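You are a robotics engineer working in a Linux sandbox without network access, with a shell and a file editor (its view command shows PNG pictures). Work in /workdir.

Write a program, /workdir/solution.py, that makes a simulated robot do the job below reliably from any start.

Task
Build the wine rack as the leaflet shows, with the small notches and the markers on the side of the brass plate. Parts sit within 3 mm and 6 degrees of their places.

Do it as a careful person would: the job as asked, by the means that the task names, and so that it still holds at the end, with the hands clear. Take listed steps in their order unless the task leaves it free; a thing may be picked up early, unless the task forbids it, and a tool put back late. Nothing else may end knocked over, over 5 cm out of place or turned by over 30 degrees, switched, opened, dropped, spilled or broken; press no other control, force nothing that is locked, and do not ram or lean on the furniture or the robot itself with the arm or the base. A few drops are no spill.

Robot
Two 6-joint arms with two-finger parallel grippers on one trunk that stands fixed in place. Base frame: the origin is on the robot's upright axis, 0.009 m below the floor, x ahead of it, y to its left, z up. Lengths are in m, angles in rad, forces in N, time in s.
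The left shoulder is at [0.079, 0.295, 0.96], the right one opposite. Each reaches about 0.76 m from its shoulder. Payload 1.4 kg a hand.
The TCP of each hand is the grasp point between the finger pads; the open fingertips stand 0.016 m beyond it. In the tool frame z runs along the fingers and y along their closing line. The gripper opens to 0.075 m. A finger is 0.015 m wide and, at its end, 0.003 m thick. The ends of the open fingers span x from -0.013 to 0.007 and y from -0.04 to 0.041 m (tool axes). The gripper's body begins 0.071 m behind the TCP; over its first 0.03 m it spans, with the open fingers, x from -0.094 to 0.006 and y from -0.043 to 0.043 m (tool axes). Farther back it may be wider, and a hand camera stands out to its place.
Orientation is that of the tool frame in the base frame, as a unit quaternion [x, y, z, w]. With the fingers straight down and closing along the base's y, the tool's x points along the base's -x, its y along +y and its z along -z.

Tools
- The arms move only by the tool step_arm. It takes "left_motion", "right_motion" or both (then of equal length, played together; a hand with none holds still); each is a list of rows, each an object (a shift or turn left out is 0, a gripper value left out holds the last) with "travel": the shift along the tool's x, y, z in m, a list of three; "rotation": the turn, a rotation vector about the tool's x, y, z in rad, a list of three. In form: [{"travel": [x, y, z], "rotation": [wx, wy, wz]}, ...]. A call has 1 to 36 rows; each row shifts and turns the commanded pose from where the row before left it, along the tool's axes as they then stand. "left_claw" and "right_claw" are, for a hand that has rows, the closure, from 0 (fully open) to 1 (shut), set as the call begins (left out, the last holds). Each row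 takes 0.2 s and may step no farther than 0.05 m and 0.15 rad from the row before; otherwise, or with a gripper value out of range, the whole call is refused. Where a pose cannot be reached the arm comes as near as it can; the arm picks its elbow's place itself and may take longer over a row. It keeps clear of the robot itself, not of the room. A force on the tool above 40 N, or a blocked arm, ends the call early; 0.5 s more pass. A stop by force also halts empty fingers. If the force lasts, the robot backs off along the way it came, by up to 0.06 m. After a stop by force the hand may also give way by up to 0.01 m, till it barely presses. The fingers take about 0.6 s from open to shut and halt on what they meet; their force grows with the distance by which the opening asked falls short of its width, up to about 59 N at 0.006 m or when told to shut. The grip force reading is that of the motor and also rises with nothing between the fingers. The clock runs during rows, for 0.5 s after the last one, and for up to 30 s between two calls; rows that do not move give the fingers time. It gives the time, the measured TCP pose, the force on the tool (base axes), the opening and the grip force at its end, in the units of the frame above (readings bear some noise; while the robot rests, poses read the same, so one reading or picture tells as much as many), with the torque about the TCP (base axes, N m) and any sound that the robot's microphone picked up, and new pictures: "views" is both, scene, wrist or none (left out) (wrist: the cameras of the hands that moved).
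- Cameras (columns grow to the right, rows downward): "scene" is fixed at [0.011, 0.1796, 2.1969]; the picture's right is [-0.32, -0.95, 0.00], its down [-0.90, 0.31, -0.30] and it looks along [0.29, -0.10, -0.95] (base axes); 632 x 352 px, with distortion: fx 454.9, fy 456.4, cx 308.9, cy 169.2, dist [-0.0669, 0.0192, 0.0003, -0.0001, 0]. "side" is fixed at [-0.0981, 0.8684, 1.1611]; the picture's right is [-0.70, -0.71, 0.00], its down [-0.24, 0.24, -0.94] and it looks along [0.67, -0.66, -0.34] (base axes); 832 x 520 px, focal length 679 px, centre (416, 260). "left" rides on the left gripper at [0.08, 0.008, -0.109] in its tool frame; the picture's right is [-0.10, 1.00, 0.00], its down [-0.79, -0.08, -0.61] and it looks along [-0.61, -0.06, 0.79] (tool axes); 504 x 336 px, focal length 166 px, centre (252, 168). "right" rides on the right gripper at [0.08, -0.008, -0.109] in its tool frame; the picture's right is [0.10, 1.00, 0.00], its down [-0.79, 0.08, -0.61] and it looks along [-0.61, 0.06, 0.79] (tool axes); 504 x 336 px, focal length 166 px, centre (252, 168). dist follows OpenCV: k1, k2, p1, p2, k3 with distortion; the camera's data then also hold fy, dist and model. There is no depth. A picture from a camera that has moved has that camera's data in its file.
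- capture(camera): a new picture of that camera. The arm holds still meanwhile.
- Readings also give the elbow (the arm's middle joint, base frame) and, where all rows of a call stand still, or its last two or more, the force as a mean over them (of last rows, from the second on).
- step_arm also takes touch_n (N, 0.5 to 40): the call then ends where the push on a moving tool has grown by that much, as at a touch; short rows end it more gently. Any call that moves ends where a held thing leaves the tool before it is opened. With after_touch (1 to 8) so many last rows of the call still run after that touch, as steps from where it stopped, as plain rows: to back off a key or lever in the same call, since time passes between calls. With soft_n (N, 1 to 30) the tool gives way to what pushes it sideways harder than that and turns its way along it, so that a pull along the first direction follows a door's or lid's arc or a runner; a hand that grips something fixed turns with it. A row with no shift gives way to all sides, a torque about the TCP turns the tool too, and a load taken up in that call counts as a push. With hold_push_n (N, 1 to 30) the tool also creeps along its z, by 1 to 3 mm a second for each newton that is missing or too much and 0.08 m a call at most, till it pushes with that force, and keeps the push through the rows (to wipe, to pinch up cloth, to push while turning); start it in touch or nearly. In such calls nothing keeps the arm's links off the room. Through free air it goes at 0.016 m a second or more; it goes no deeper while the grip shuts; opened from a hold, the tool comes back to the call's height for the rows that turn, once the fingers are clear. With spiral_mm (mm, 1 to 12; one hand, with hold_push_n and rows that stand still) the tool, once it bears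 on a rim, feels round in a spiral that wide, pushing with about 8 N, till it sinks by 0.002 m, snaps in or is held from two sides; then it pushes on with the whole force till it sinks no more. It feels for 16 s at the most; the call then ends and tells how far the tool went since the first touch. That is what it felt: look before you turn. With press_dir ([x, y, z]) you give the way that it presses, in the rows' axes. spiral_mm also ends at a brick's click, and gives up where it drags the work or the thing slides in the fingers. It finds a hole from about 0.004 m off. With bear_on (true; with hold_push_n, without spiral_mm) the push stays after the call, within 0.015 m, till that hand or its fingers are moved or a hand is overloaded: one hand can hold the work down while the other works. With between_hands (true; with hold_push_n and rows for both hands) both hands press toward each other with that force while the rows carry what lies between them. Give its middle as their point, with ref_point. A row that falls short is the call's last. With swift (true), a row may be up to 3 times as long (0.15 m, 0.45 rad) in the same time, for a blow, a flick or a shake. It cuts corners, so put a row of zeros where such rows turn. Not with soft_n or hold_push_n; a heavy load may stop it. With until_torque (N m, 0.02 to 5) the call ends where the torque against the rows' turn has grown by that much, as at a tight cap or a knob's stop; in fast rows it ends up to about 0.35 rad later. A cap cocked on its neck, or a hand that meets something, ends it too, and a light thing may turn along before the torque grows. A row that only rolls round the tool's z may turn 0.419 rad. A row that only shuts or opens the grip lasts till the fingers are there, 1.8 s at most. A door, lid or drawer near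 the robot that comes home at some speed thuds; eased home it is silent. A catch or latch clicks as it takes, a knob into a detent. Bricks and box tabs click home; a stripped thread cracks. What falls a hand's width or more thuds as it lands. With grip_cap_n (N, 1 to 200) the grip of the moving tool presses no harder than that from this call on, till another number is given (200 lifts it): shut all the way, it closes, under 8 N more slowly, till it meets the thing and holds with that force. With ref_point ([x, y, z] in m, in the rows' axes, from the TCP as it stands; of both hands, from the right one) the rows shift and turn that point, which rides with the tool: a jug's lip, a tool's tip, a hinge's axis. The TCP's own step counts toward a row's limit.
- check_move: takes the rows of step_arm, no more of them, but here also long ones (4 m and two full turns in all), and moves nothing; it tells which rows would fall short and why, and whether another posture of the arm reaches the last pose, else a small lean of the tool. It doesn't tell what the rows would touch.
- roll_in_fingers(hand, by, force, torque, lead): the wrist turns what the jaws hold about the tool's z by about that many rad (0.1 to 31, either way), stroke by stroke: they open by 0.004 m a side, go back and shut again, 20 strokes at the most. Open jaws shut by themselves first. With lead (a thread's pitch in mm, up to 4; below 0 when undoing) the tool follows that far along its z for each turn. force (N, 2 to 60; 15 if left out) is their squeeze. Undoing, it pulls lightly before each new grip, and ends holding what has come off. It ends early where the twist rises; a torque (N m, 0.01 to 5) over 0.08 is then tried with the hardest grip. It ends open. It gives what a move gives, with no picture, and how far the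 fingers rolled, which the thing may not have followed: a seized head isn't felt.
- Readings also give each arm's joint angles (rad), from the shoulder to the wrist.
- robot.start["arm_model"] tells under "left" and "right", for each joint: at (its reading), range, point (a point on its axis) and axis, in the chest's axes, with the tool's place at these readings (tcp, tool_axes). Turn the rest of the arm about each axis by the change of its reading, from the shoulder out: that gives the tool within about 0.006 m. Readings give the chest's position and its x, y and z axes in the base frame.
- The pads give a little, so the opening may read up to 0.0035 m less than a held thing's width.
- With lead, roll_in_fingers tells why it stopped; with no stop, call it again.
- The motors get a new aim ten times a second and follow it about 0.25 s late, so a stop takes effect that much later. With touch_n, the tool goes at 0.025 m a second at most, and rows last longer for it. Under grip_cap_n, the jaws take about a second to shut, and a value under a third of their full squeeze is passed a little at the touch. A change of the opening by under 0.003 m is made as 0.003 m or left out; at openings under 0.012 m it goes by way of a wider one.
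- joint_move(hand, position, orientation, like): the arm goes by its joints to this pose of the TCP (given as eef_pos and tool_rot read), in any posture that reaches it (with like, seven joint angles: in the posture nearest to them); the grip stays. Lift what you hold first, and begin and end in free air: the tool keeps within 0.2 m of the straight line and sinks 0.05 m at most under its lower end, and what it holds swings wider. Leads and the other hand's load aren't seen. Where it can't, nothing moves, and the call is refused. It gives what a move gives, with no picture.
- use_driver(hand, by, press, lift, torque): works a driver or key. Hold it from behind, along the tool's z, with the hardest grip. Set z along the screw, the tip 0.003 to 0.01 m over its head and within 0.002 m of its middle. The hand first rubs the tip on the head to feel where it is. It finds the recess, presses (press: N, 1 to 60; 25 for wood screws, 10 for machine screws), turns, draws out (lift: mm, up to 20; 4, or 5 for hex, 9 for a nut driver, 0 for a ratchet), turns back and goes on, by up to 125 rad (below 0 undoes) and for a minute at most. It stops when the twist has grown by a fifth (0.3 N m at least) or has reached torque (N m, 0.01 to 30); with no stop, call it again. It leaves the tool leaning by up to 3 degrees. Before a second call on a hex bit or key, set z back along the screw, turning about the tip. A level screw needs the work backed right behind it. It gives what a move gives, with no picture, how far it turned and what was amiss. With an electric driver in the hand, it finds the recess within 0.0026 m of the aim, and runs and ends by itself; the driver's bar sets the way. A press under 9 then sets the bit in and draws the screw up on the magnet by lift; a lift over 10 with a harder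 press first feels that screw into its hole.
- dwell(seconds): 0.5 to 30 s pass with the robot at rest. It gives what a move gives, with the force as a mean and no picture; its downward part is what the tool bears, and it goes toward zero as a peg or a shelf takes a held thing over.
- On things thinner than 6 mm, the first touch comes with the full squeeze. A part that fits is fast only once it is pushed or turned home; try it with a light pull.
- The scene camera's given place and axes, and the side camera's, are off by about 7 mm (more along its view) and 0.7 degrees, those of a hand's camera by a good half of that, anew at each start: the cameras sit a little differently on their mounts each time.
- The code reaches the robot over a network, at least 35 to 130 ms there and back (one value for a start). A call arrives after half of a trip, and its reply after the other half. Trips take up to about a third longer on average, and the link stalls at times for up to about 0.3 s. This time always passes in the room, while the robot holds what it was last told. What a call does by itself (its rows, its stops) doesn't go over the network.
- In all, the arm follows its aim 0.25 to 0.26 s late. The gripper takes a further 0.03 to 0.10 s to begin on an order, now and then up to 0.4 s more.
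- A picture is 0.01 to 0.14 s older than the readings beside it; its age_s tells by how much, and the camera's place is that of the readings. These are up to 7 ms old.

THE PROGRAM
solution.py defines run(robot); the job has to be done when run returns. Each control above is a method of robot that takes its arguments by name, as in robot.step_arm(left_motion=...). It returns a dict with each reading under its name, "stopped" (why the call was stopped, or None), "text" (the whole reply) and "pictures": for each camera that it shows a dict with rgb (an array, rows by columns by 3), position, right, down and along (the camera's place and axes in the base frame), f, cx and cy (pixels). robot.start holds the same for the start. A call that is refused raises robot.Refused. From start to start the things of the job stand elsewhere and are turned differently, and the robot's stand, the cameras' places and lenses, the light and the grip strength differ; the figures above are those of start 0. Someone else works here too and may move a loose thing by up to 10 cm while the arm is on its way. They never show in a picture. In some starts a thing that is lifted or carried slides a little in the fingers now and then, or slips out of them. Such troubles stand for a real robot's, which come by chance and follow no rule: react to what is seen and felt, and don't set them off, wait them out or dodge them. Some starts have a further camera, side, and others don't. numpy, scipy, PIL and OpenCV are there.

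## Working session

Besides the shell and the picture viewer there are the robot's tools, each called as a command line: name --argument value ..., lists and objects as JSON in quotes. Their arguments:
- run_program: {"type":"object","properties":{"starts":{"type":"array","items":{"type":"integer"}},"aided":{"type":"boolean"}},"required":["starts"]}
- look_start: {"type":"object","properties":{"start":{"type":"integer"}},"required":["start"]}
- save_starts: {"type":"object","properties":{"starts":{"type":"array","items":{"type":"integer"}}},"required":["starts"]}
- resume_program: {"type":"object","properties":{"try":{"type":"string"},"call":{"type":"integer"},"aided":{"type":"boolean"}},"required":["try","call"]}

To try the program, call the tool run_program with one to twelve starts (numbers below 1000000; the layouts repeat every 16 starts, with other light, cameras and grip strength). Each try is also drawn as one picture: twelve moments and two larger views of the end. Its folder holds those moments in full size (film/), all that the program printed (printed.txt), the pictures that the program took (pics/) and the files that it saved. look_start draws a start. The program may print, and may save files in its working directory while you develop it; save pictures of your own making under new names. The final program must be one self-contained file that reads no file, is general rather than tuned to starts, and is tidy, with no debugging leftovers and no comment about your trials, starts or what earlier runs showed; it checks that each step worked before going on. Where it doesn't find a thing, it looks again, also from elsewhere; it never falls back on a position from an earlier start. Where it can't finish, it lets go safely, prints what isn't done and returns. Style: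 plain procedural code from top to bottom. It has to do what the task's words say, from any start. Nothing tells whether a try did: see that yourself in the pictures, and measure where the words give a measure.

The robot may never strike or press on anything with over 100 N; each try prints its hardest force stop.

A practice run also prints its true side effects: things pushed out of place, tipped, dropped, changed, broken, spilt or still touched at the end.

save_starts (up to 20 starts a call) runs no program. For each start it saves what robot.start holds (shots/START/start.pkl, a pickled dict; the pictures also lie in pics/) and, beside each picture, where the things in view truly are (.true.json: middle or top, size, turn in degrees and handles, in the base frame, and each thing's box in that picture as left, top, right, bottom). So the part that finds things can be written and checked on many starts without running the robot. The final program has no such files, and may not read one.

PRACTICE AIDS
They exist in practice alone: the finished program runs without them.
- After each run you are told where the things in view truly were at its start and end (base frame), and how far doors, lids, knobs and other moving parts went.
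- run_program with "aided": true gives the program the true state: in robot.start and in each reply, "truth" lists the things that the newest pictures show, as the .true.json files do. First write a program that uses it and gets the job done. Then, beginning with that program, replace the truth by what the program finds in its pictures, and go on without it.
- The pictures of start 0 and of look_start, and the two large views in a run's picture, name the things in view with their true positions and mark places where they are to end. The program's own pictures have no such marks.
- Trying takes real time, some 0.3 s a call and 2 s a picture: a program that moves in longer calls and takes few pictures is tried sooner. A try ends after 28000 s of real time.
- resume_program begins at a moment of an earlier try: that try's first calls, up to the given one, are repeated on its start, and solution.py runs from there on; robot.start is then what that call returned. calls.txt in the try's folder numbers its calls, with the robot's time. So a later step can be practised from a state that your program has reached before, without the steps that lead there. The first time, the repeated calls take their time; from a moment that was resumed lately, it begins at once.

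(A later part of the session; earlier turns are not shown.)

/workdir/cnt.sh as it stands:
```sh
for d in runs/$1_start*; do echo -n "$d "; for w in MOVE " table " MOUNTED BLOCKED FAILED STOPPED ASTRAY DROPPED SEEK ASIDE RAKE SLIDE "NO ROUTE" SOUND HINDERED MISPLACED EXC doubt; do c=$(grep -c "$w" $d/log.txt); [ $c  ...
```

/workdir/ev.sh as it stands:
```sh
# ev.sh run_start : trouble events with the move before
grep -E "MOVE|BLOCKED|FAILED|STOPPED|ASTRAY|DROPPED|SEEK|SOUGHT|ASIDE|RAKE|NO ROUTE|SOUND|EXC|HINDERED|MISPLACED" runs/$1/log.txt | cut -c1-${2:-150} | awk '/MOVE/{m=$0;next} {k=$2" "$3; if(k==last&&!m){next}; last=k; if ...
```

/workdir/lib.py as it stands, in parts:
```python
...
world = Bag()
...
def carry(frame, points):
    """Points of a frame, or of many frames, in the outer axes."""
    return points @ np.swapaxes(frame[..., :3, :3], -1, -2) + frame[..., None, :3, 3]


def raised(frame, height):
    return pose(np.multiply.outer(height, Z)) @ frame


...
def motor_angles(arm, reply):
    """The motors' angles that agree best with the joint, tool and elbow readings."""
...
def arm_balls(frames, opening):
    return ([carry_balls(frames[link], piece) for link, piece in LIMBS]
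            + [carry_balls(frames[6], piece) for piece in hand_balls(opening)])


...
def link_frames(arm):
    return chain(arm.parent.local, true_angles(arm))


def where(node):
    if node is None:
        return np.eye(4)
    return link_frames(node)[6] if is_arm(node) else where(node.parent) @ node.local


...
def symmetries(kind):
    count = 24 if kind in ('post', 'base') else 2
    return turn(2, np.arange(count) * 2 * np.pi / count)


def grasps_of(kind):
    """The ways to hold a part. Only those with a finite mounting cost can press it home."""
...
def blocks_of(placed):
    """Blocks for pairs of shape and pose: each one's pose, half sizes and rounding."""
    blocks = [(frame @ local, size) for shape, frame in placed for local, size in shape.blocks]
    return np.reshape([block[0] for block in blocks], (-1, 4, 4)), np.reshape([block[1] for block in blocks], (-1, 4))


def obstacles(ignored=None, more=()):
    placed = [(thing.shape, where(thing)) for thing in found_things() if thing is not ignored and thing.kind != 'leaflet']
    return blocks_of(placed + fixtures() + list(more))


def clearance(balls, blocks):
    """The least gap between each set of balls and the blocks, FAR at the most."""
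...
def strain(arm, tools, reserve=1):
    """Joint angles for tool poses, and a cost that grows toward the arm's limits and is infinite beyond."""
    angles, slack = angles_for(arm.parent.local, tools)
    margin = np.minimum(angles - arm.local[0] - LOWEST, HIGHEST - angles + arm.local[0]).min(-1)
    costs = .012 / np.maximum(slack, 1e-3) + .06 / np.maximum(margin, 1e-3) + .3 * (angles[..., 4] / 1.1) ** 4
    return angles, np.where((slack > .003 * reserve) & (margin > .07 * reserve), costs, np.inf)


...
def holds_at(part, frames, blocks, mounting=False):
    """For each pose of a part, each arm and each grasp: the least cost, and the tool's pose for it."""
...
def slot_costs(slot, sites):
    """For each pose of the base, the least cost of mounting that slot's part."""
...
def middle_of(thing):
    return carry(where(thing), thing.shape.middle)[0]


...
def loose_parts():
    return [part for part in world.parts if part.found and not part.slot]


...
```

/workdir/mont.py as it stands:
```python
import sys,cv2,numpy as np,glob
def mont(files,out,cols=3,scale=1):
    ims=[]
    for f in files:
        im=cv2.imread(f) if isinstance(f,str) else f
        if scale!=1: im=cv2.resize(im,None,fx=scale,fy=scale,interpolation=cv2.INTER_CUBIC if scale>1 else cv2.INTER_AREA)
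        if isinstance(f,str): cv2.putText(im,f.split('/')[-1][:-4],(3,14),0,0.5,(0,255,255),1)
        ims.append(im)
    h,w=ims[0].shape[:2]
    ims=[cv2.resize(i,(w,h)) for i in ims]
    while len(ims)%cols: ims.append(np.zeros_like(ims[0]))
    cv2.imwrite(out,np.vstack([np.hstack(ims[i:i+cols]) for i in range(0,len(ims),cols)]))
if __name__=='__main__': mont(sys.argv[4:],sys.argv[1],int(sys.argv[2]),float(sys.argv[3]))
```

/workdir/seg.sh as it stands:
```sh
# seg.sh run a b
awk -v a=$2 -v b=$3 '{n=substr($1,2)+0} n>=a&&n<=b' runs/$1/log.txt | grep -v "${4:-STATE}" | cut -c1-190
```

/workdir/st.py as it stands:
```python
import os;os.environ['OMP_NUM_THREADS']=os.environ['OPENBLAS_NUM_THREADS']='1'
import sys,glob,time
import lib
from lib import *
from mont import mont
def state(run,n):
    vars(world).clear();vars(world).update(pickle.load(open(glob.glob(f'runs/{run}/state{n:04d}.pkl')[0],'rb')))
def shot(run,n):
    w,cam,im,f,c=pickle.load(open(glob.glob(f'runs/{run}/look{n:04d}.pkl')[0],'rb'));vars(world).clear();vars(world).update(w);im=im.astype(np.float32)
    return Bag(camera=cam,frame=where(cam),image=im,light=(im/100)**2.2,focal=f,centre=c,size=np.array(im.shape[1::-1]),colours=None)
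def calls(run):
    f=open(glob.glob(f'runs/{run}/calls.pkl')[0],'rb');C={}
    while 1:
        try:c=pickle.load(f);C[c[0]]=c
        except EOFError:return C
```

run_program --starts '[32,33,35,36,37,38,40,41,43,45,46,47]' --aided true

```text
start 32: the program ran to its end; ended at 1984 s after 929 calls; force stops 0; side effects: none; picture: runs/019_start32/film.png
truly, at the start (base frame, m): wine rack base middle [0.563, 0.139, 0.766], turned -81.0 degrees; bottle rail middle [0.493, 0.308, 0.775], turned 9.0 degrees; neck rail middle [0.577, -0.042, 0.775], turned 6.0 degrees; red wine marker middle [0.33, 0.141, 0.762], turned -107.0 degrees; rack post middle [0.374, 0.216, 0.784], turned -124.0 degrees; rack post middle [0.275, 0.529, 0.784], turned 115.0 degrees; rack post middle [0.344, 0.552, 0.784], turned -137.0 degrees; rack post middle [0.301, 0.462, 0.784], turned 34.0 degrees; bottle rail middle [0.443, 0.347, 0.775], turned 10.0 degrees; neck rail middle [0.584, -0.105, 0.775], turned 4.0 degrees; green wine marker middle [0.401, 0.146, 0.762], turned -153.0 degrees; rack post middle [0.375, -0.069, 0.784], turned -14.0 degrees; rack post middle [0.522, -0.278, 0.784], turned -45.0 degrees; rack post middle [0.382, -0.213, 0.784], turned 139.0 degrees; rack post middle [0.692, -0.237, 0.784], turned -66.0 degrees; bottle rail middle [0.462, 0.429, 0.775], turned 24.0 degrees
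truly, at the end (base frame, m): wine rack base middle [0.409, 0.093, 0.766], turned -75.0 degrees; bottle rail middle [0.486, 0.113, 0.993], turned -75.0 degrees; neck rail middle [0.331, 0.073, 0.895], turned 105.0 degrees; red wine marker middle [0.331, 0.073, 0.798], turned -76.0 degrees; rack post middle [0.514, 0.009, 0.846], turned -68.0 degrees; rack post middle [0.304, 0.178, 0.846], turned 53.0 degrees; rack post middle [0.459, 0.219, 0.846], turned 165.0 degrees; rack post middle [0.459, 0.218, 0.944], turned 46.0 degrees; bottle rail middle [0.486, 0.114, 0.895], turned -75.0 degrees; neck rail middle [0.331, 0.073, 0.993], turned 105.0 degrees; green wine marker middle [0.331, 0.073, 0.896], turned 104.0 degrees; rack post middle [0.359, -0.032, 0.944], turned -10.0 degrees; rack post middle [0.514, 0.009, 0.944], turned -20.0 degrees; rack post middle [0.359, -0.032, 0.846], turned 110.0 degrees; bottle rail middle [0.486, 0.114, 0.797], turned -75.0 degrees; neck rail middle [0.331, 0.073, 0.797], turned 105.0 degrees
cfg {'turns': 55} /workdir/runs/019_start32 2
The rack is built.

start 33: the program ran to its end; ended at 1833 s after 872 calls; force stops 0; side effects: none; picture: runs/019_start33/film.png
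truly, at the start (base frame, m): wine rack base middle [0.582, 0.066, 0.762], turned -76.0 degrees; bottle rail middle [0.471, 0.229, 0.771], turned -166.0 degrees; neck rail middle [0.582, -0.142, 0.771], turned 5.0 degrees; red wine marker middle [0.397, -0.179, 0.759], turned 97.0 degrees; rack post middle [0.256, 0.404, 0.78], turned 91.0 degrees; rack post middle [0.322, 0.427, 0.78], turned 180.0 degrees; rack post middle [0.445, 0.01, 0.78], turned -123.0 degrees; rack post middle [0.4, -0.037, 0.78], turned 161.0 degrees; bottle rail middle [0.51, 0.3, 0.771], turned 3.0 degrees; neck rail middle [0.584, -0.22, 0.771], turned 10.0 degrees; green wine marker middle [0.34, -0.038, 0.759], turned 44.0 degrees; rack post middle [0.443, -0.086, 0.78], turned 60.0 degrees; rack post middle [0.418, -0.393, 0.78], turned 137.0 degrees; rack post middle [0.519, -0.362, 0.78], turned 175.0 degrees; rack post middle [0.38, -0.245, 0.78], turned 37.0 degrees; bottle rail middle [0.493, 0.359, 0.771], turned 9.0 degrees
truly, at the end (base frame, m): wine rack base middle [0.41, 0.023, 0.762], turned -78.0 degrees; bottle rail middle [0.488, 0.041, 0.793], turned 102.0 degrees; neck rail middle [0.331, 0.007, 0.793], turned 102.0 degrees; red wine marker middle [0.332, 0.006, 0.795], turned 102.0 degrees; rack post middle [0.308, 0.112, 0.94], turned -104.0 degrees; rack post middle [0.465, 0.146, 0.842], turned 105.0 degrees; rack post middle [0.465, 0.146, 0.94], turned 4.0 degrees; rack post middle [0.309, 0.112, 0.842], turned -174.0 degrees; bottle rail middle [0.488, 0.041, 0.891], turned -78.0 degrees; neck rail middle [0.331, 0.007, 0.891], turned 102.0 degrees; green wine marker middle [0.331, 0.007, 0.893], turned 102.0 degrees; rack post middle [0.354, -0.099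, 0.842], turned 97.0 degrees; rack post middle [0.511, -0.065, 0.842], turned 127.0 degrees; rack post middle [0.51, -0.065, 0.94], turned -164.0 degrees; rack post middle [0.354, -0.099, 0.94], turned 93.0 degrees; bottle rail middle [0.488, 0.041, 0.989], turned -78.0 degrees
cfg {'turns': 55} /workdir/runs/019_start33 2
The rack is built.

start 35: the program ran to its end; ended at 2065 s after 949 calls; force stops 0; side effects: none; picture: runs/019_start35/film.png
truly, at the start (base frame, m): wine rack base middle [0.521, 0.021, 0.749], turned -84.0 degrees; bottle rail middle [0.485, 0.209, 0.758], turned -1.0 degrees; neck rail middle [0.53, -0.146, 0.758], turned 2.0 degrees; red wine marker middle [0.324, 0.164, 0.745], turned -44.0 degrees; rack post middle [0.442, 0.333, 0.767], turned 21.0 degrees; rack post middle [0.284, 0.346, 0.767], turned 92.0 degrees; rack post middle [0.413, 0.538, 0.767], turned 48.0 degrees; rack post middle [0.37, 0.378, 0.767], turned 140.0 degrees; bottle rail middle [0.475, 0.281, 0.758], turned 0.0 degrees; neck rail middle [0.447, -0.217, 0.758], turned 9.0 degrees; green wine marker middle [0.364, -0.032, 0.745], turned 55.0 degrees; rack post middle [0.322, -0.31, 0.767], turned 125.0 degrees; rack post middle [0.299, 0.101, 0.767], turned 67.0 degrees; rack post middle [0.313, -0.086, 0.767], turned 97.0 degrees; rack post middle [0.314, -0.41, 0.767], turned 124.0 degrees; bottle rail middle [0.591, 0.388, 0.758], turned 12.0 degrees
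truly, at the end (base frame, m): wine rack base middle [0.363, -0.019, 0.749], turned -82.0 degrees; bottle rail middle [0.442, -0.008, 0.78], turned -82.0 degrees; neck rail middle [0.283, -0.03, 0.78], turned 98.0 degrees; red wine marker middle [0.283, -0.029, 0.781], turned -83.0 degrees; rack post middle [0.269, 0.077, 0.927], turned 149.0 degrees; rack post middle [0.269, 0.077, 0.829], turned 66.0 degrees; rack post middle [0.427, 0.099, 0.927], turned -64.0 degrees; rack post middle [0.427, 0.1, 0.829], turned 149.0 degrees; bottle rail middle [0.442, -0.008, 0.976], turned -82.0 degrees; neck rail middle [0.283, -0.029, 0.976], turned 98.0 degrees; green wine marker middle [0.283, -0.029, 0.879], turned 98.0 degrees; rack post middle [0.457, -0.115, 0.927], turned 85.0 degrees; rack post middle [0.298, -0.137, 0.927], turned -98.0 degrees; rack post middle [0.457, -0.115, 0.829], turned 79.0 degrees; rack post middle [0.298, -0.137, 0.829], turned -87.0 degrees; bottle rail middle [0.442, -0.007, 0.878], turned -82.0 degrees
cfg {'turns': 55} /workdir/runs/019_start35 2
The rack is built.

start 36: the program ran to its end; ended at 2530 s after 1132 calls; force stops 0; side effects: none; picture: runs/019_start36/film.png
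truly, at the start (base frame, m): wine rack base middle [0.617, -0.156, 0.758], turned -99.0 degrees; bottle rail middle [0.611, 0.04, 0.767], turned -24.0 degrees; neck rail middle [0.562, -0.322, 0.767], turned -14.0 degrees; red wine marker middle [0.425, 0.114, 0.754], turned 176.0 degrees; rack post middle [0.551, 0.23, 0.776], turned 80.0 degrees; rack post middle [0.402, 0.066, 0.776], turned 89.0 degrees; rack post middle [0.446, -0.015, 0.776], turned -139.0 degrees; rack post middle [0.448, 0.21, 0.776], turned 84.0 degrees; bottle rail middle [0.627, 0.119, 0.767], turned -12.0 degrees; neck rail middle [0.525, -0.375, 0.767], turned -21.0 degrees; green wine marker middle [0.325, -0.333, 0.754], turned 126.0 degrees; rack post middle [0.385, -0.245, 0.776], turned 35.0 degrees; rack post middle [0.45, -0.121, 0.776], turned 41.0 degrees; rack post middle [0.294, -0.453, 0.776], turned 93.0 degrees; rack post middle [0.47, -0.181, 0.776], turned -6.0 degrees; bottle rail middle [0.786, 0.132, 0.767], turned 165.0 degrees
truly, at the end (base frame, m): wine rack base middle [0.416, -0.194, 0.758], turned -109.0 degrees; bottle rail middle [0.492, -0.22, 0.789], turned 71.0 degrees; neck rail middle [0.34, -0.168, 0.789], turned 71.0 degrees; red wine marker middle [0.341, -0.167, 0.79], turned -109.0 degrees; rack post middle [0.305, -0.269, 0.936], turned 35.0 degrees; rack post middle [0.527, -0.118, 0.936], turned 71.0 degrees; rack post middle [0.376, -0.065, 0.936], turned -174.0 degrees; rack post middle [0.456, -0.322, 0.936], turned 57.0 degrees; bottle rail middle [0.492, -0.22, 0.887], turned 71.0 degrees; neck rail middle [0.341, -0.167, 0.985], turned 71.0 degrees; green wine marker middle [0.341, -0.166, 0.888], turned 71.0 degrees; rack post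 middle [0.305, -0.269, 0.838], turned 6.0 degrees; rack post middle [0.527, -0.118, 0.838], turned -46.0 degrees; rack post middle [0.456, -0.322, 0.838], turned 122.0 degrees; rack post middle [0.376, -0.065, 0.838], turned 67.0 degrees; bottle rail middle [0.492, -0.22, 0.985], turned 71.0 degrees
cfg {'turns': 55} /workdir/runs/019_start36 2
The rack is built.

start 37: the program ran to its end; ended at 1903 s after 926 calls; force stops 0; side effects: none; picture: runs/019_start37/film.png
truly, at the start (base frame, m): wine rack base middle [0.477, -0.022, 0.748], turned -98.0 degrees; bottle rail middle [0.495, 0.174, 0.757], turned -10.0 degrees; neck rail middle [0.428, -0.205, 0.757], turned -6.0 degrees; red wine marker middle [0.335, 0.342, 0.745], turned 116.0 degrees; rack post middle [0.291, -0.102, 0.766], turned 179.0 degrees; rack post middle [0.478, 0.408, 0.766], turned 141.0 degrees; rack post middle [0.414, 0.365, 0.766], turned 129.0 degrees; rack post middle [0.292, 0.261, 0.766], turned 94.0 degrees; bottle rail middle [0.617, 0.209, 0.757], turned 168.0 degrees; neck rail middle [0.418, -0.275, 0.757], turned -6.0 degrees; green wine marker middle [0.296, 0.045, 0.745], turned -82.0 degrees; rack post middle [0.23, -0.111, 0.766], turned -20.0 degrees; rack post middle [0.349, 0.092, 0.766], turned -172.0 degrees; rack post middle [0.419, -0.376, 0.766], turned 15.0 degrees; rack post middle [0.202, -0.331, 0.766], turned 151.0 degrees; bottle rail middle [0.581, 0.298, 0.757], turned -18.0 degrees
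truly, at the end (base frame, m): wine rack base middle [0.408, -0.008, 0.748], turned -77.0 degrees; bottle rail middle [0.486, 0.011, 0.779], turned -77.0 degrees; neck rail middle [0.33, -0.026, 0.779], turned 103.0 degrees; red wine marker middle [0.33, -0.026, 0.781], turned 103.0 degrees; rack post middle [0.51, -0.094, 0.828], turned -126.0 degrees; rack post middle [0.461, 0.116, 0.828], turned 79.0 degrees; rack post middle [0.46, 0.116, 0.926], turned 29.0 degrees; rack post middle [0.51, -0.094, 0.926], turned 60.0 degrees; bottle rail middle [0.485, 0.011, 0.975], turned 103.0 degrees; neck rail middle [0.33, -0.026, 0.877], turned 103.0 degrees; green wine marker middle [0.329, -0.025, 0.879], turned -77.0 degrees; rack post middle [0.354, -0.131, 0.926], turned -25.0 degrees; rack post middle [0.305, 0.079, 0.828], turned 105.0 degrees; rack post middle [0.355, -0.131, 0.828], turned -160.0 degrees; rack post middle [0.305, 0.08, 0.926], turned -10.0 degrees; bottle rail middle [0.485, 0.011, 0.877], turned -77.0 degrees
cfg {'turns': 55} /workdir/runs/019_start37 2
The rack is built.

start 38: the program ran to its end; ended at 2397 s after 1064 calls; force stops 1, the hardest at 40 N; side effects: none; picture: runs/019_start38/film.png
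truly, at the start (base frame, m): wine rack base middle [0.606, -0.012, 0.75], turned -99.0 degrees; bottle rail middle [0.562, 0.214, 0.759], turned -12.0 degrees; neck rail middle [0.552, -0.199, 0.759], turned -14.0 degrees; red wine marker middle [0.49, 0.166, 0.746], turned -160.0 degrees; rack post middle [0.458, 0.415, 0.768], turned -83.0 degrees; rack post middle [0.579, 0.449, 0.768], turned -69.0 degrees; rack post middle [0.433, 0.194, 0.768], turned 34.0 degrees; rack post middle [0.417, 0.332, 0.768], turned 71.0 degrees; bottle rail middle [0.717, 0.242, 0.759], turned -9.0 degrees; neck rail middle [0.498, -0.251, 0.759], turned -15.0 degrees; green wine marker middle [0.427, 0.066, 0.746], turned -158.0 degrees; rack post middle [0.439, -0.079, 0.768], turned 129.0 degrees; rack post middle [0.424, -0.333, 0.768], turned -60.0 degrees; rack post middle [0.343, -0.346, 0.768], turned -79.0 degrees; rack post middle [0.381, -0.279, 0.768], turned -37.0 degrees; bottle rail middle [0.651, 0.343, 0.759], turned -21.0 degrees
truly, at the end (base frame, m): wine rack base middle [0.454, -0.105, 0.75], turned -44.0 degrees; bottle rail middle [0.51, -0.048, 0.781], turned -44.0 degrees; neck rail middle [0.398, -0.162, 0.781], turned -44.0 degrees; red wine marker middle [0.399, -0.163, 0.782], turned 136.0 degrees; rack post middle [0.474, -0.238, 0.928], turned -129.0 degrees; rack post middle [0.32, -0.087, 0.928], turned -143.0 degrees; rack post middle [0.433, 0.028, 0.83], turned 20.0 degrees; rack post middle [0.432, 0.028, 0.928], turned 82.0 degrees; bottle rail middle [0.51, -0.048, 0.879], turned -45.0 degrees; neck rail middle [0.397, -0.162, 0.977], turned -45.0 degrees; green wine marker middle [0.401, -0.166, 0.88], turned 136.0 degrees; rack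 post middle [0.475, -0.238, 0.83], turned 59.0 degrees; rack post middle [0.587, -0.124, 0.928], turned -69.0 degrees; rack post middle [0.587, -0.124, 0.83], turned -106.0 degrees; rack post middle [0.32, -0.087, 0.83], turned 59.0 degrees; bottle rail middle [0.509, -0.048, 0.977], turned -45.0 degrees
cfg {'turns': 55} /workdir/runs/019_start38 2
The rack is built.

start 40: the program ran to its end; ended at 1877 s after 893 calls; force stops 0; side effects: none; picture: runs/019_start40/film.png
truly, at the start (base frame, m): wine rack base middle [0.452, -0.089, 0.758], turned -95.0 degrees; bottle rail middle [0.443, 0.083, 0.767], turned -9.0 degrees; neck rail middle [0.445, -0.28, 0.767], turned -8.0 degrees; red wine marker middle [0.279, 0.022, 0.755], turned -22.0 degrees; rack post middle [0.357, 0.364, 0.776], turned -149.0 degrees; rack post middle [0.395, 0.41, 0.776], turned 123.0 degrees; rack post middle [0.242, 0.266, 0.776], turned 21.0 degrees; rack post middle [0.313, 0.309, 0.776], turned -70.0 degrees; bottle rail middle [0.496, 0.14, 0.767], turned -17.0 degrees; neck rail middle [0.372, -0.352, 0.767], turned -1.0 degrees; green wine marker middle [0.27, -0.045, 0.755], turned 35.0 degrees; rack post middle [0.284, -0.218, 0.776], turned -97.0 degrees; rack post middle [0.209, -0.26, 0.776], turned -79.0 degrees; rack post middle [0.233, -0.179, 0.776], turned -109.0 degrees; rack post middle [0.234, -0.57, 0.776], turned -24.0 degrees; bottle rail middle [0.462, 0.206, 0.767], turned -9.0 degrees
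truly, at the end (base frame, m): wine rack base middle [0.377, -0.025, 0.758], turned -66.0 degrees; bottle rail middle [0.45, 0.007, 0.985], turned -66.0 degrees; neck rail middle [0.304, -0.057, 0.887], turned 114.0 degrees; red wine marker middle [0.304, -0.057, 0.791], turned -66.0 degrees; rack post middle [0.26, 0.041, 0.838], turned 42.0 degrees; rack post middle [0.407, 0.106, 0.838], turned 43.0 degrees; rack post middle [0.26, 0.041, 0.936], turned 135.0 degrees; rack post middle [0.407, 0.106, 0.936], turned -60.0 degrees; bottle rail middle [0.45, 0.007, 0.789], turned -66.0 degrees; neck rail middle [0.304, -0.057, 0.789], turned 114.0 degrees; green wine marker middle [0.303, -0.056, 0.889], turned -66.0 degrees; rack post middle [0.348, -0.156, 0.838], turned 53.0 degrees; rack post middle [0.347, -0.156, 0.936], turned -165.0 degrees; rack post middle [0.494, -0.092, 0.936], turned -145.0 degrees; rack post middle [0.494, -0.091, 0.838], turned 22.0 degrees; bottle rail middle [0.45, 0.007, 0.887], turned -66.0 degrees
cfg {'turns': 55} /workdir/runs/019_start40 2
The rack is built.

start 41: the program ran to its end; ended at 1826 s after 885 calls; force stops 0; side effects: none; picture: runs/019_start41/film.png
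truly, at the start (base frame, m): wine rack base middle [0.456, 0.001, 0.756], turned -101.0 degrees; bottle rail middle [0.492, 0.187, 0.765], turned -12.0 degrees; neck rail middle [0.473, -0.203, 0.765], turned -2.0 degrees; red wine marker middle [0.25, 0.076, 0.753], turned -112.0 degrees; rack post middle [0.269, 0.224, 0.774], turned -59.0 degrees; rack post middle [0.306, 0.176, 0.774], turned -110.0 degrees; rack post middle [0.292, -0.033, 0.774], turned 53.0 degrees; rack post middle [0.364, 0.428, 0.774], turned 13.0 degrees; bottle rail middle [0.539, 0.268, 0.765], turned -19.0 degrees; neck rail middle [0.353, -0.261, 0.765], turned 169.0 degrees; green wine marker middle [0.234, -0.059, 0.753], turned 79.0 degrees; rack post middle [0.318, -0.43, 0.774], turned 168.0 degrees; rack post middle [0.316, 0.031, 0.774], turned 105.0 degrees; rack post middle [0.237, -0.004, 0.774], turned 103.0 degrees; rack post middle [0.22, -0.309, 0.774], turned -121.0 degrees; bottle rail middle [0.312, 0.448, 0.765], turned 83.0 degrees
truly, at the end (base frame, m): wine rack base middle [0.411, 0.066, 0.756], turned -77.0 degrees; bottle rail middle [0.489, 0.085, 0.885], turned -77.0 degrees; neck rail middle [0.333, 0.048, 0.885], turned 103.0 degrees; red wine marker middle [0.333, 0.048, 0.789], turned -77.0 degrees; rack post middle [0.308, 0.153, 0.836], turned -84.0 degrees; rack post middle [0.464, 0.19, 0.836], turned -68.0 degrees; rack post middle [0.514, -0.021, 0.836], turned -48.0 degrees; rack post middle [0.513, -0.021, 0.934], turned -5.0 degrees; bottle rail middle [0.489, 0.084, 0.787], turned -77.0 degrees; neck rail middle [0.333, 0.048, 0.787], turned -77.0 degrees; green wine marker middle [0.334, 0.048, 0.887], turned 103.0 degrees; rack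 post middle [0.358, -0.057, 0.836], turned -160.0 degrees; rack post middle [0.464, 0.19, 0.934], turned 160.0 degrees; rack post middle [0.308, 0.153, 0.934], turned -117.0 degrees; rack post middle [0.357, -0.057, 0.934], turned -33.0 degrees; bottle rail middle [0.489, 0.085, 0.983], turned -77.0 degrees
cfg {'turns': 55} /workdir/runs/019_start41 2
The rack is built.

start 43: the program ran to its end; ended at 2528 s after 1158 calls; force stops 0; side effects: none; picture: runs/019_start43/film.png
truly, at the start (base frame, m): wine rack base middle [0.558, 0.018, 0.762], turned -105.0 degrees; bottle rail middle [0.571, 0.2, 0.771], turned 173.0 degrees; neck rail middle [0.443, -0.145, 0.771], turned -11.0 degrees; red wine marker middle [0.418, 0.28, 0.758], turned 109.0 degrees; rack post middle [0.482, 0.427, 0.78], turned 136.0 degrees; rack post middle [0.409, 0.203, 0.78], turned -111.0 degrees; rack post middle [0.564, 0.465, 0.78], turned 155.0 degrees; rack post middle [0.715, 0.447, 0.78], turned 26.0 degrees; bottle rail middle [0.606, 0.272, 0.771], turned -15.0 degrees; neck rail middle [0.488, -0.213, 0.771], turned -8.0 degrees; green wine marker middle [0.373, 0.055, 0.758], turned 166.0 degrees; rack post middle [0.299, -0.251, 0.78], turned -103.0 degrees; rack post middle [0.361, -0.085, 0.78], turned -102.0 degrees; rack post middle [0.432, -0.307, 0.78], turned 9.0 degrees; rack post middle [0.365, -0.013, 0.78], turned 43.0 degrees; bottle rail middle [0.665, 0.323, 0.771], turned -6.0 degrees
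truly, at the end (base frame, m): wine rack base middle [0.467, 0.019, 0.762], turned -68.0 degrees; bottle rail middle [0.54, 0.05, 0.989], turned 112.0 degrees; neck rail middle [0.392, -0.01, 0.891], turned -68.0 degrees; red wine marker middle [0.392, -0.012, 0.794], turned 112.0 degrees; rack post middle [0.352, 0.089, 0.842], turned 108.0 degrees; rack post middle [0.5, 0.15, 0.842], turned -150.0 degrees; rack post middle [0.581, -0.051, 0.94], turned 85.0 degrees; rack post middle [0.351, 0.09, 0.94], turned 15.0 degrees; bottle rail middle [0.541, 0.05, 0.891], turned -68.0 degrees; neck rail middle [0.392, -0.01, 0.989], turned 112.0 degrees; green wine marker middle [0.393, -0.013, 0.892], turned 112.0 degrees; rack post middle [0.433, -0.11, 0.94], turned -164.0 degrees; rack post middle [0.433, -0.111, 0.842], turned 174.0 degrees; rack post middle [0.581, -0.051, 0.842], turned 19.0 degrees; rack post middle [0.5, 0.15, 0.94], turned 127.0 degrees; bottle rail middle [0.541, 0.049, 0.793], turned -68.0 degrees
cfg {'turns': 55} /workdir/runs/019_start43 2
The rack is built.

start 45: the program ran to its end; ended at 2170 s after 1026 calls; force stops 0; side effects: none; picture: runs/019_start45/film.png
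truly, at the start (base frame, m): wine rack base middle [0.495, 0.008, 0.757], turned -4.0 degrees; bottle rail middle [0.552, 0.155, 0.766], turned -12.0 degrees; neck rail middle [0.58, -0.511, 0.766], turned -172.0 degrees; red wine marker middle [0.335, -0.202, 0.753], turned 129.0 degrees; rack post middle [0.367, 0.331, 0.775], turned 110.0 degrees; rack post middle [0.432, 0.419, 0.775], turned -98.0 degrees; rack post middle [0.311, 0.072, 0.775], turned -109.0 degrees; rack post middle [0.333, 0.137, 0.775], turned 117.0 degrees; bottle rail middle [0.646, 0.414, 0.766], turned -29.0 degrees; neck rail middle [0.495, -0.217, 0.766], turned 18.0 degrees; green wine marker middle [0.292, -0.074, 0.753], turned -79.0 degrees; rack post middle [0.306, 0.001, 0.775], turned 24.0 degrees; rack post middle [0.274, -0.145, 0.775], turned 124.0 degrees; rack post middle [0.272, -0.23, 0.775], turned 107.0 degrees; rack post middle [0.334, -0.123, 0.775], turned -86.0 degrees; bottle rail middle [0.538, 0.242, 0.766], turned -8.0 degrees
truly, at the end (base frame, m): wine rack base middle [0.428, -0.072, 0.757], turned -31.0 degrees; bottle rail middle [0.469, -0.004, 0.886], turned -31.0 degrees; neck rail middle [0.386, -0.141, 0.984], turned 149.0 degrees; red wine marker middle [0.385, -0.14, 0.789], turned 149.0 degrees; rack post middle [0.377, 0.052, 0.837], turned -160.0 degrees; rack post middle [0.377, 0.052, 0.935], turned -154.0 degrees; rack post middle [0.294, -0.085, 0.935], turned -133.0 degrees; rack post middle [0.562, -0.06, 0.837], turned 81.0 degrees; bottle rail middle [0.47, -0.004, 0.984], turned -31.0 degrees; neck rail middle [0.386, -0.141, 0.886], turned -31.0 degrees; green wine marker middle [0.386, -0.14, 0.887], turned 149.0 degrees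; rack post middle [0.562, -0.06, 0.935], turned 166.0 degrees; rack post middle [0.479, -0.197, 0.935], turned 64.0 degrees; rack post middle [0.294, -0.084, 0.837], turned 74.0 degrees; rack post middle [0.478, -0.197, 0.837], turned 146.0 degrees; bottle rail middle [0.469, -0.004, 0.788], turned -31.0 degrees
cfg {'turns': 55} /workdir/runs/019_start45 2
The rack is built.

start 46: the program ran to its end; ended at 1498 s after 679 calls; force stops 0; side effects: none; picture: runs/019_start46/film.png
truly, at the start (base frame, m): wine rack base middle [0.554, 0.073, 0.764], turned -89.0 degrees; bottle rail middle [0.545, 0.249, 0.773], turned -8.0 degrees; neck rail middle [0.543, -0.123, 0.773], turned 164.0 degrees; red wine marker middle [0.313, 0.089, 0.76], turned 80.0 degrees; rack post middle [0.453, 0.427, 0.782], turned 129.0 degrees; rack post middle [0.393, 0.372, 0.782], turned -25.0 degrees; rack post middle [0.372, 0.427, 0.782], turned -10.0 degrees; rack post middle [0.403, 0.166, 0.782], turned -36.0 degrees; bottle rail middle [0.631, 0.333, 0.773], turned 4.0 degrees; neck rail middle [0.528, -0.196, 0.773], turned -6.0 degrees; green wine marker middle [0.306, -0.066, 0.76], turned -146.0 degrees; rack post middle [0.357, -0.12, 0.782], turned 21.0 degrees; rack post middle [0.25, -0.3, 0.782], turned -79.0 degrees; rack post middle [0.306, 0.007, 0.782], turned 162.0 degrees; rack post middle [0.269, -0.258, 0.782], turned 89.0 degrees; bottle rail middle [0.473, 0.48, 0.773], turned -9.0 degrees
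truly, at the end (base frame, m): wine rack base middle [0.399, 0.112, 0.764], turned -94.0 degrees; bottle rail middle [0.479, 0.106, 0.795], turned -94.0 degrees; neck rail middle [0.319, 0.118, 0.795], turned -94.0 degrees; red wine marker middle [0.32, 0.119, 0.796], turned 86.0 degrees; rack post middle [0.47, -0.001, 0.942], turned 6.0 degrees; rack post middle [0.328, 0.226, 0.844], turned 76.0 degrees; rack post middle [0.487, 0.214, 0.942], turned -116.0 degrees; rack post middle [0.487, 0.214, 0.844], turned -38.0 degrees; bottle rail middle [0.479, 0.106, 0.893], turned -95.0 degrees; neck rail middle [0.528, -0.196, 0.773], turned -6.0 degrees; green wine marker middle [0.319, 0.12, 0.894], turned -95.0 degrees; rack post middle [0.311, 0.011, 0.844], turned 74.0 degrees; rack post middle [0.311, 0.011, 0.942], turned 32.0 degrees; rack post middle [0.471, -0.002, 0.844], turned 149.0 degrees; rack post middle [0.328, 0.226, 0.942], turned -159.0 degrees; bottle rail middle [0.473, 0.48, 0.773], turned -9.0 degrees
cfg {'turns': 55} /workdir/runs/019_start46 2
Stopped: no bottle rail can be brought to the rack
Not mounted: neck rail, bottle rail, blue marker, top bar, top bar

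start 47: the program ran to its end; ended at 1834 s after 883 calls; force stops 0; side effects: none; picture: runs/019_start47/film.png
truly, at the start (base frame, m): wine rack base middle [0.484, 0.152, 0.767], turned -83.0 degrees; bottle rail middle [0.419, 0.344, 0.776], turned 4.0 degrees; neck rail middle [0.44, -0.044, 0.776], turned -5.0 degrees; red wine marker middle [0.297, 0.208, 0.764], turned 110.0 degrees; rack post middle [0.227, 0.142, 0.785], turned 94.0 degrees; rack post middle [0.247, 0.473, 0.785], turned -77.0 degrees; rack post middle [0.374, 0.608, 0.785], turned -44.0 degrees; rack post middle [0.315, 0.392, 0.785], turned 172.0 degrees; bottle rail middle [0.478, 0.391, 0.776], turned 1.0 degrees; neck rail middle [0.445, -0.117, 0.776], turned 6.0 degrees; green wine marker middle [0.243, 0.399, 0.764], turned -16.0 degrees; rack post middle [0.28, 0.278, 0.785], turned -41.0 degrees; rack post middle [0.279, 0.011, 0.785], turned 157.0 degrees; rack post middle [0.354, -0.296, 0.785], turned -137.0 degrees; rack post middle [0.299, -0.3, 0.785], turned 57.0 degrees; bottle rail middle [0.422, 0.442, 0.776], turned -1.0 degrees
truly, at the end (base frame, m): wine rack base middle [0.391, 0.1, 0.767], turned -70.0 degrees; bottle rail middle [0.465, 0.128, 0.896], turned -70.0 degrees; neck rail middle [0.316, 0.072, 0.798], turned 110.0 degrees; red wine marker middle [0.316, 0.072, 0.8], turned 110.0 degrees; rack post middle [0.428, 0.229, 0.945], turned 165.0 degrees; rack post middle [0.428, 0.229, 0.847], turned -113.0 degrees; rack post middle [0.503, 0.027, 0.847], turned -107.0 degrees; rack post middle [0.277, 0.174, 0.945], turned 130.0 degrees; bottle rail middle [0.465, 0.128, 0.994], turned -70.0 degrees; neck rail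 middle [0.315, 0.072, 0.896], turned 110.0 degrees; green wine marker middle [0.315, 0.073, 0.898], turned -70.0 degrees; rack post middle [0.278, 0.173, 0.847], turned 56.0 degrees; rack post middle [0.503, 0.027, 0.945], turned -148.0 degrees; rack post middle [0.353, -0.029, 0.847], turned 162.0 degrees; rack post middle [0.353, -0.029, 0.945], turned -170.0 degrees; bottle rail middle [0.466, 0.128, 0.798], turned -70.0 degrees
cfg {'turns': 55} /workdir/runs/019_start47 2
The rack is built.
```

```bash
cd /workdir; sh cnt.sh 019; for s in 38 43 46 36 45; do echo == $s; sh ev.sh 019_start$s 110; done; grep -E "site|here|slid|SLIDE" runs/019_start46/log.txt | cut -c1-220; grep -h -E "MOUNTED (red|gree|blue)|check" runs/019_start{38,43}/log.txt | cut -c1-100
```

```text
runs/019_start32 MOVE:25  table :6 MOUNTED:19 SLIDE:1 doubt:24 
runs/019_start33 MOVE:24  table :5 MOUNTED:19 BLOCKED:1 SLIDE:1 doubt:48 
runs/019_start35 MOVE:26  table :6 MOUNTED:19 BLOCKED:1 FAILED:1 SEEK:1 RAKE:1 SLIDE:1 doubt:33 
runs/019_start36 MOVE:32  table :13 MOUNTED:19 BLOCKED:6 SLIDE:1 doubt:14 
runs/019_start37 MOVE:25  table :5 MOUNTED:20 BLOCKED:1 FAILED:1 SLIDE:1 doubt:24 
runs/019_start38 MOVE:27  table :7 MOUNTED:19 BLOCKED:4 FAILED:1 STOPPED:1 SEEK:3 ASIDE:1 RAKE:1 SLIDE:2 doubt:36 
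runs/019_start40 MOVE:24  table :5 MOUNTED:19 FAILED:1 STOPPED:1 DROPPED:1 SEEK:1 SLIDE:1 doubt:39 
runs/019_start41 MOVE:24  table :5 MOUNTED:19 SLIDE:1 doubt:27 
runs/019_start43 MOVE:30  table :9 MOUNTED:21 BLOCKED:2 FAILED:3 SEEK:1 SLIDE:3 doubt:56 
runs/019_start45 MOVE:27  table :6 MOUNTED:21 FAILED:3 SEEK:1 SLIDE:2 doubt:35 
runs/019_start46 MOVE:19  table :5 MOUNTED:14 SLIDE:1 doubt:5 
runs/019_start47 MOVE:25  table :6 MOUNTED:19 BLOCKED:1 SLIDE:1 doubt:27 
== 38
[159] MOVE bott5 left slot 1.481 [ 0.503 -0.039  0.754]
[189] BLOCKED 1
[197] FAILED bott5
[199] ASIDE bott5
[209] SEEK base0 True
[212] SEEK top8 True
[340] MOVE red18 left slot 2.424 [ 0.396 -0.162  0.766]
[368] BLOCKED 1
[379] BLOCKED 2
[380] STOPPED stopped in row 9 (left hand): the force on the tool passed its limit at 40 N (the readings are f
[391] BLOCKED 3
[951] MOVE top8 right slot 1.166 [ 0.529 -0.181  0.991]
[986] RAKE top9 left [ 0.612  0.195 -0.766  0.71   0.507  0.753] [-0.2   -0.064 -0.   ]
[997] SEEK top9 False
[1006] SOUGHT top9 True [ 0.507  0.442  0.733  0.     0.    -1.451]
== 43
[110] MOVE gree19 left table 4.893 [0.42  0.38  0.741]
[116] FAILED gree19
[116] SEEK gree19 True
[133] SOUGHT gree19 True [ 0.356 -0.001  0.74   0.     0.     2.975]
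[367] MOVE red18 left slot 1.203 [ 0.389 -0.007  0.776]
[392] BLOCKED 1
[401] BLOCKED 2
[633] MOVE gree19 left slot 1.379 [ 0.389 -0.006  0.874]
[690] FAILED gree19
[985] MOVE blue20 left slot 1.554 [ 0.388 -0.005  0.973]
[1055] FAILED blue20
== 46
== 36
[258] MOVE bott5 right slot 1.702 [ 0.496 -0.194  0.763]
[286] BLOCKED 1
[300] BLOCKED 2
[313] BLOCKED 3
[325] BLOCKED 4
[339] BLOCKED 5
[353] BLOCKED 6
== 45
[161] MOVE post13 left table 4.891 [0.36  0.25  0.736]
[167] FAILED post13
[167] SEEK base0 True
[186] SOUGHT base0 True [ 0.487 -0.095  0.737  0.     0.    -0.526]
[791] MOVE blue20 right slot 1.354 [ 0.384 -0.138  0.971]
[856] FAILED blue20
[856] MOVE blue20 right slot 4.779 [ 0.385 -0.139  0.971]
[899] FAILED blue20
[36] site [ 0.552  0.079  0.746  0.    -0.001 -1.54 ] [ 0.39   0.125  0.746  0.     0.    -1.54 ] 4.351 [0.8 0.8 0.7 0.5 0.5 0.5 0.7 0.6 0.5 0.7 0.5 0.6 0.6 0.8 0.8 1.2 0.9 0.5 0.7]
[36] here inf 2.265
[60] here inf 8.602
[83] here inf 8.597
[106] here inf 8.594
[130] here inf 8.594
[154] here inf 8.59
[154] SLIDE [(0, 12, 22), (2, 12, 24)]
[186] slid [ 0.009  0.005  0.001  0.     0.    -0.105]
[186] here 8.731 8.585
[415]   check [1.162 0.139 0.182] 19.6 0.8073
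[418]   check [1.036 0.173 0.283] 8.95 0.8315
[423] MOUNTED red18 [1.2 0.2 0.2] 0.5335
[656]   check [-1.2    0.034  0.185] 34.72 0.8271
[660]   check [-0.319 -0.053 -0.034] 16.49 0.8153
[663] MOUNTED gree19 [-0.5 -0.   0.2] 0.8226
[945]   check [-0.048  0.299  0.187] 44.98 0.6906
[948]   check [0.203 0.312 0.143] 17.92 0.8518
[951] MOUNTED blue20 [-0.   0.5  0.2] 0.7818
[433]   check [ 1.182 -0.121  0.162] 23.32 0.5469
[436]   check [ 1.232 -0.17   0.052] 23.48 0.684
[439] MOUNTED red18 [ 1.2 -0.2  0. ] 0.7447
[684]   check [ 0.58  -0.41   0.208] 38.55 0.5814
[687]   check [ 2.021 -1.3    1.311] 31.63 0.6816
[690] MOUNTED gree19 [ 2.8 -1.4  0.5] 0.6896
[724]   check [-0.594  0.577  0.036] 36.08 0.5738
[728]   check [-0.47   0.522 -0.186] 11.38 0.8464
[731] MOUNTED gree19 [-0.3  0.5 -0.2] 0.875
[1048]   check [ 1.702  0.13  -0.847] 40.44 0.72
[1051]   check [ 1.985 -0.236 -1.102] 41.59 0.6463
[1055] MOUNTED blue20 [ 2.1 -0.1 -1.1] 0.7009
[1080]   check [ 0.137 -0.121 -0.273] 43.31 0.7338
[1083]   check [ 0.064 -0.512 -0.548] 14.99 0.8343
[1088] MOUNTED blue20 [ 0.2 -0.5 -0.8] 0.9355
```

```bash
cd /workdir && cat > t_mark2.py <<'EOF'
from st import *
import re
for d in sorted(glob.glob(f'runs/{sys.argv[1]}*')):
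    run=d[5:];C=calls(run);L=open(d+'/log.txt').read()
    for col in ('red','gree'):
        M=re.findall(r'\[(\d+)\] MOUNTED '+col+r'\d+ \[ *(\S+)',L)
        if not M: continue
        n0=int(M[-1][0]);out=[];last=None;vals=[]
        for n in range(n0-8,max(C)+1):
            t=C[n][4].get('truth') or [];m=[x for x in t if x['name'].startswith(col)];b=[x for x in t if 'base' in x['name']]
            if not(m and b): continue
            r=[x for x in t if 'neck' in x['name'] and norm(np.array(x['centre'])-m[0]['centre'])<.02]
            if not r: continue
            y=np.radians(b[0]['yaw']);v=1000*(np.array(m[0]['centre'])-r[0]['centre'])@[np.cos(y),np.sin(y),0];vals.append(v)
            if last is None or abs(v-last)>1.45: out.append(f'{n}:{v:.1f}');last=v
        print(run[-2:],col,'est',M[-1][1],'first',round(np.mean(vals[:40]),1),'last',round(np.mean(vals[-60:]),1),' '.join(out[:8]))
EOF
python3 t_mark2.py 019
```

```text
32 red est 0. first nan last nan 
32 gree est 0.3 first 0.0 last -0.0 579:0.0
33 red est 0.3 first 1.0 last 1.2 293:1.0
33 gree est -1.3 first -1.0 last -0.2 544:-1.0
35 red est -0.1 first 0.0 last -1.0 297:0.0
35 gree est -1.1 first nan last nan 
36 red est -0.3 first -1.3 last -1.3 461:-1.3
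36 gree est -0.9 first nan last nan 
37 red est 0.3 first 0.0 last 0.0 280:0.0
37 gree est -0.3 first -1.2 last -1.1 583:-1.2
38 red est 1.2 first 1.4 last 1.4 415:1.4
38 gree est -0.5 first nan last nan 
40 red est -0.7 first -0.9 last -0.0 305:-0.9
40 gree est -0.5 first -0.4 last -1.3 558:-0.4
41 red est -0.3 first -1.0 last 0.0 294:-1.0 426:1.0
41 gree est -0.1 first 0.0 last 0.3 558:0.0
43 red est 1.2 first nan last nan 
43 gree est -0.3 first -0.9 last 2.9 723:-0.9 826:1.3 858:3.2
45 red est -1.3 first nan last nan 
45 gree est -0.2 first -0.9 last -0.5 576:-0.9
46 red est -0.5 first 0.0 last -1.1 294:0.0
46 gree est -0.1 first nan last nan 
47 red est 0.4 first 0.9 last 0.0 287:0.9
47 gree est -0.3 first -0.9 last -0.9 557:-0.9
numpy/_core/fromnumeric.py:3860: RuntimeWarning: Mean of empty slice.
  return _methods._mean(a, axis=axis, dtype=dtype,
numpy/_core/_methods.py:144: RuntimeWarning: invalid value encountered in scalar divide
  ret = ret.dtype.type(ret / rcount)
```

```bash
cd /workdir && cat > t2.py <<'EOF'
from st import *
for n in (36,60,186,max(int(f[-8:-4]) for f in glob.glob('runs/019_start46/state*.pkl'))):
    state('019_start46',n);print(n,[a.local[0] for a in world.arms],np.round([slot_costs(s,world.site[None])[0] for s in world.slots],1)[-5:])
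slot=world.slots[15];part=[p for p in loose_parts() if p.kind==slot.kind][0]
G=grasps_of(slot.kind)
print([(round(g.local[0,3],3),round(np.degrees(np.arcsin(g.local[0,2])))) for g in G])
print(holds_at(part,where(part)[None],obstacles(part))[0].round(1));print(holds_at(part,(world.site@slot.local)[None],obstacles(part),True)[0].round(1))
tools=world.site@slot.local@symmetries(slot.kind)[:,None]@np.array([g.local for g in G if np.isfinite(g.mounting)])
for a in world.arms:
    for h in (0,.039): print(a.name,h,strain(a,raised(tools,h))[1].min(0).round(1))
EOF
python3 t2.py
```

```text
36 [array([ 0.009,  0.007,  0.   ,  0.049, -0.012,  0.02 ]), array([-0.002,  0.008,  0.003,  0.029,  0.048,  0.017])] [0.8 1.2 0.9 0.5 0.7]
60 [array([ 0.007,  0.01 ,  0.01 ,  0.035, -0.013,  0.025]), array([-0.   ,  0.008,  0.004,  0.028,  0.048,  0.017])] [0.8 5.2 0.9 0.5 0.7]
186 [array([ 0.007,  0.011,  0.009,  0.038, -0.011,  0.024]), array([-0.   ,  0.005,  0.003,  0.031,  0.044,  0.018])] [0.8 5.2 0.9 0.5 0.7]
677 [array([ 0.007,  0.006,  0.012,  0.039, -0.012,  0.024]), array([-0.001,  0.004,  0.003,  0.032,  0.045,  0.021])] [0.8 5.2 0.9 0.5 0.7]
[(np.float64(0.0), -16), (np.float64(0.0), -8), (np.float64(0.0), 0), (np.float64(0.0), 8), (np.float64(0.0), 16), (np.float64(0.0), 24), (np.float64(0.0), 32), (np.float64(0.0), 40), (np.float64(-0.085), 0), (np.float64(-0.085), 12), (np.float64(-0.085), 24), (np.float64(-0.085), 36), (np.float64(-0.085), 48), (np.float64(0.085), -36), (np.float64(0.085), -30), (np.float64(0.085), -24), (np.float64(0.085), -18), (np.float64(0.085), -12), (np.float64(0.085), -6), (np.float64(-0.11), 42), (np.float64(-0.11), 45), (np.float64(-0.11), 48), (np.float64(-0.11), 51), (np.float64(-0.11), 54)]
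[[[inf 1.  0.6 0.5 0.4 0.3 0.3 0.3 1.3 1.3 1.3 1.3 1.3 inf inf inf inf inf inf 2.3 2.3 2.4 2.4 2.4]
  [inf inf inf inf inf inf inf inf inf inf inf inf inf inf inf inf inf inf inf inf inf inf inf inf]]]
[[[inf inf inf inf inf inf inf inf inf inf inf inf inf inf inf inf inf inf inf inf inf inf inf inf]
  [inf inf inf inf inf inf inf inf inf inf inf inf inf inf inf inf inf inf inf inf inf inf inf inf]]]
left 0 [0.8 inf inf inf inf inf 0.8 0.6 inf inf inf inf 0.8 0.8 0.9 1.1 inf inf]
left 0.039 [inf inf inf inf inf inf inf inf inf inf inf inf inf inf inf inf inf inf]
right 0 [inf inf inf inf inf inf inf inf inf inf inf 1.2 inf inf inf inf inf inf]
right 0.039 [inf inf inf inf inf inf inf inf inf inf inf inf inf inf inf inf inf inf]
```

```bash
cd /workdir && sh seg.sh 019_start43 795 862 "settle\|STATE\|held" | cut -c1-130; cat > t_touch.py <<'EOF'
from st import *
import re
def gaps(run,a,b,kind):
    C=calls(run);F=sorted(int(f[-8:-4]) for f in glob.glob(f'runs/{run}/look*.pkl'));out=[]
    for n in range(a,b):
        if C[n][1]!='step_arm': continue
        shot(run,max(f for f in F if f<=n));p=[t for t in world.parts if t.kind.startswith(kind)][0]
        for arm in world.arms:
            arm.angles=motor_angles(arm,C[n][4]);arm.opening=C[n][4][arm.name+'_width']
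            g=[clearance(x,blocks_of([(p.shape,where(p))])) for x in arm_balls(link_frames(arm),arm.opening)]
            if min(g)<.016: out.append(f'{n}{arm.name[0]} piece{np.argmin(g)} {1000*min(g):.0f} {np.round(1000*carry(inv(where(arm)),middle_of(p))[0])}')
    print(run,*out[::2],sep='\n')
gaps('019_start43',735,990,'green');gaps('019_start38',665,900,'green')
EOF
python3 t_touch.py
```

```text
[796]   doubt 0 ['gree19 o-7 s16 m0.44 t0.37']
[796]   doubt 1 ['gree19 o-0 s14 m0.23 t0.60']
[796]   doubt 2 ['gree19 o0 s19 m0.47 t0.36']
[796] pressed 10 [ 1.2 -0.2  2.   1.4  7.4 -2.1]
[799] pressed 15 [ 1.4 -0.4  1.9 -1.4  1.   0.7]
[801] UNSURE post12
[804] MOUNTED post12 [0.3 0.1 1.1] 0.8899
[804] MOVE post11 right slot 1.01 [ 0.43  -0.106  0.901]
[813] grip post11 0.0227
[823] above [ 0.1  0.1 18.  -9.4 -7.  -0.9]
[826] pressed 3 [-1.4  0.4 -0.4  6.7 11.9  1.2]
[831]   doubt 0 ['gree19 o11 s30 m0.81 t0.72']
[831] pressed 6 [-1.   0.1 -0.5 -3.3  1.7  2.9]
[836] MOUNTED post11 [ 0.8 -0.3 -0.3] 0.8556
[836] MOVE post16 left slot 1.975 [0.348 0.094 0.9  ]
[847] grip post16 0.023
[856]   doubt 0 ['red18 o1 s15 m0.17 t0.17']
[856]   doubt 1 ['red18 o3 s18 m0.59 t0.66']
[856]   doubt 2 ['red18 o-0 s18 m0.59 t0.61']
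[857] above [-1.5 -0.3 19.5 -5.7 10.7  2.7]
[859] pressed 3 [-0.1  2.5  1.   8.1 -4.9 -7.4]
[861]   doubt 0 ['red18 o-1 s16 m0.22 t0.30']
[861]   doubt 1 ['red18 o4 s20 m0.56 t0.68']
[861]   doubt 2 ['red18 o-0 s20 m0.54 t0.65']
019_start43
019_start38
```

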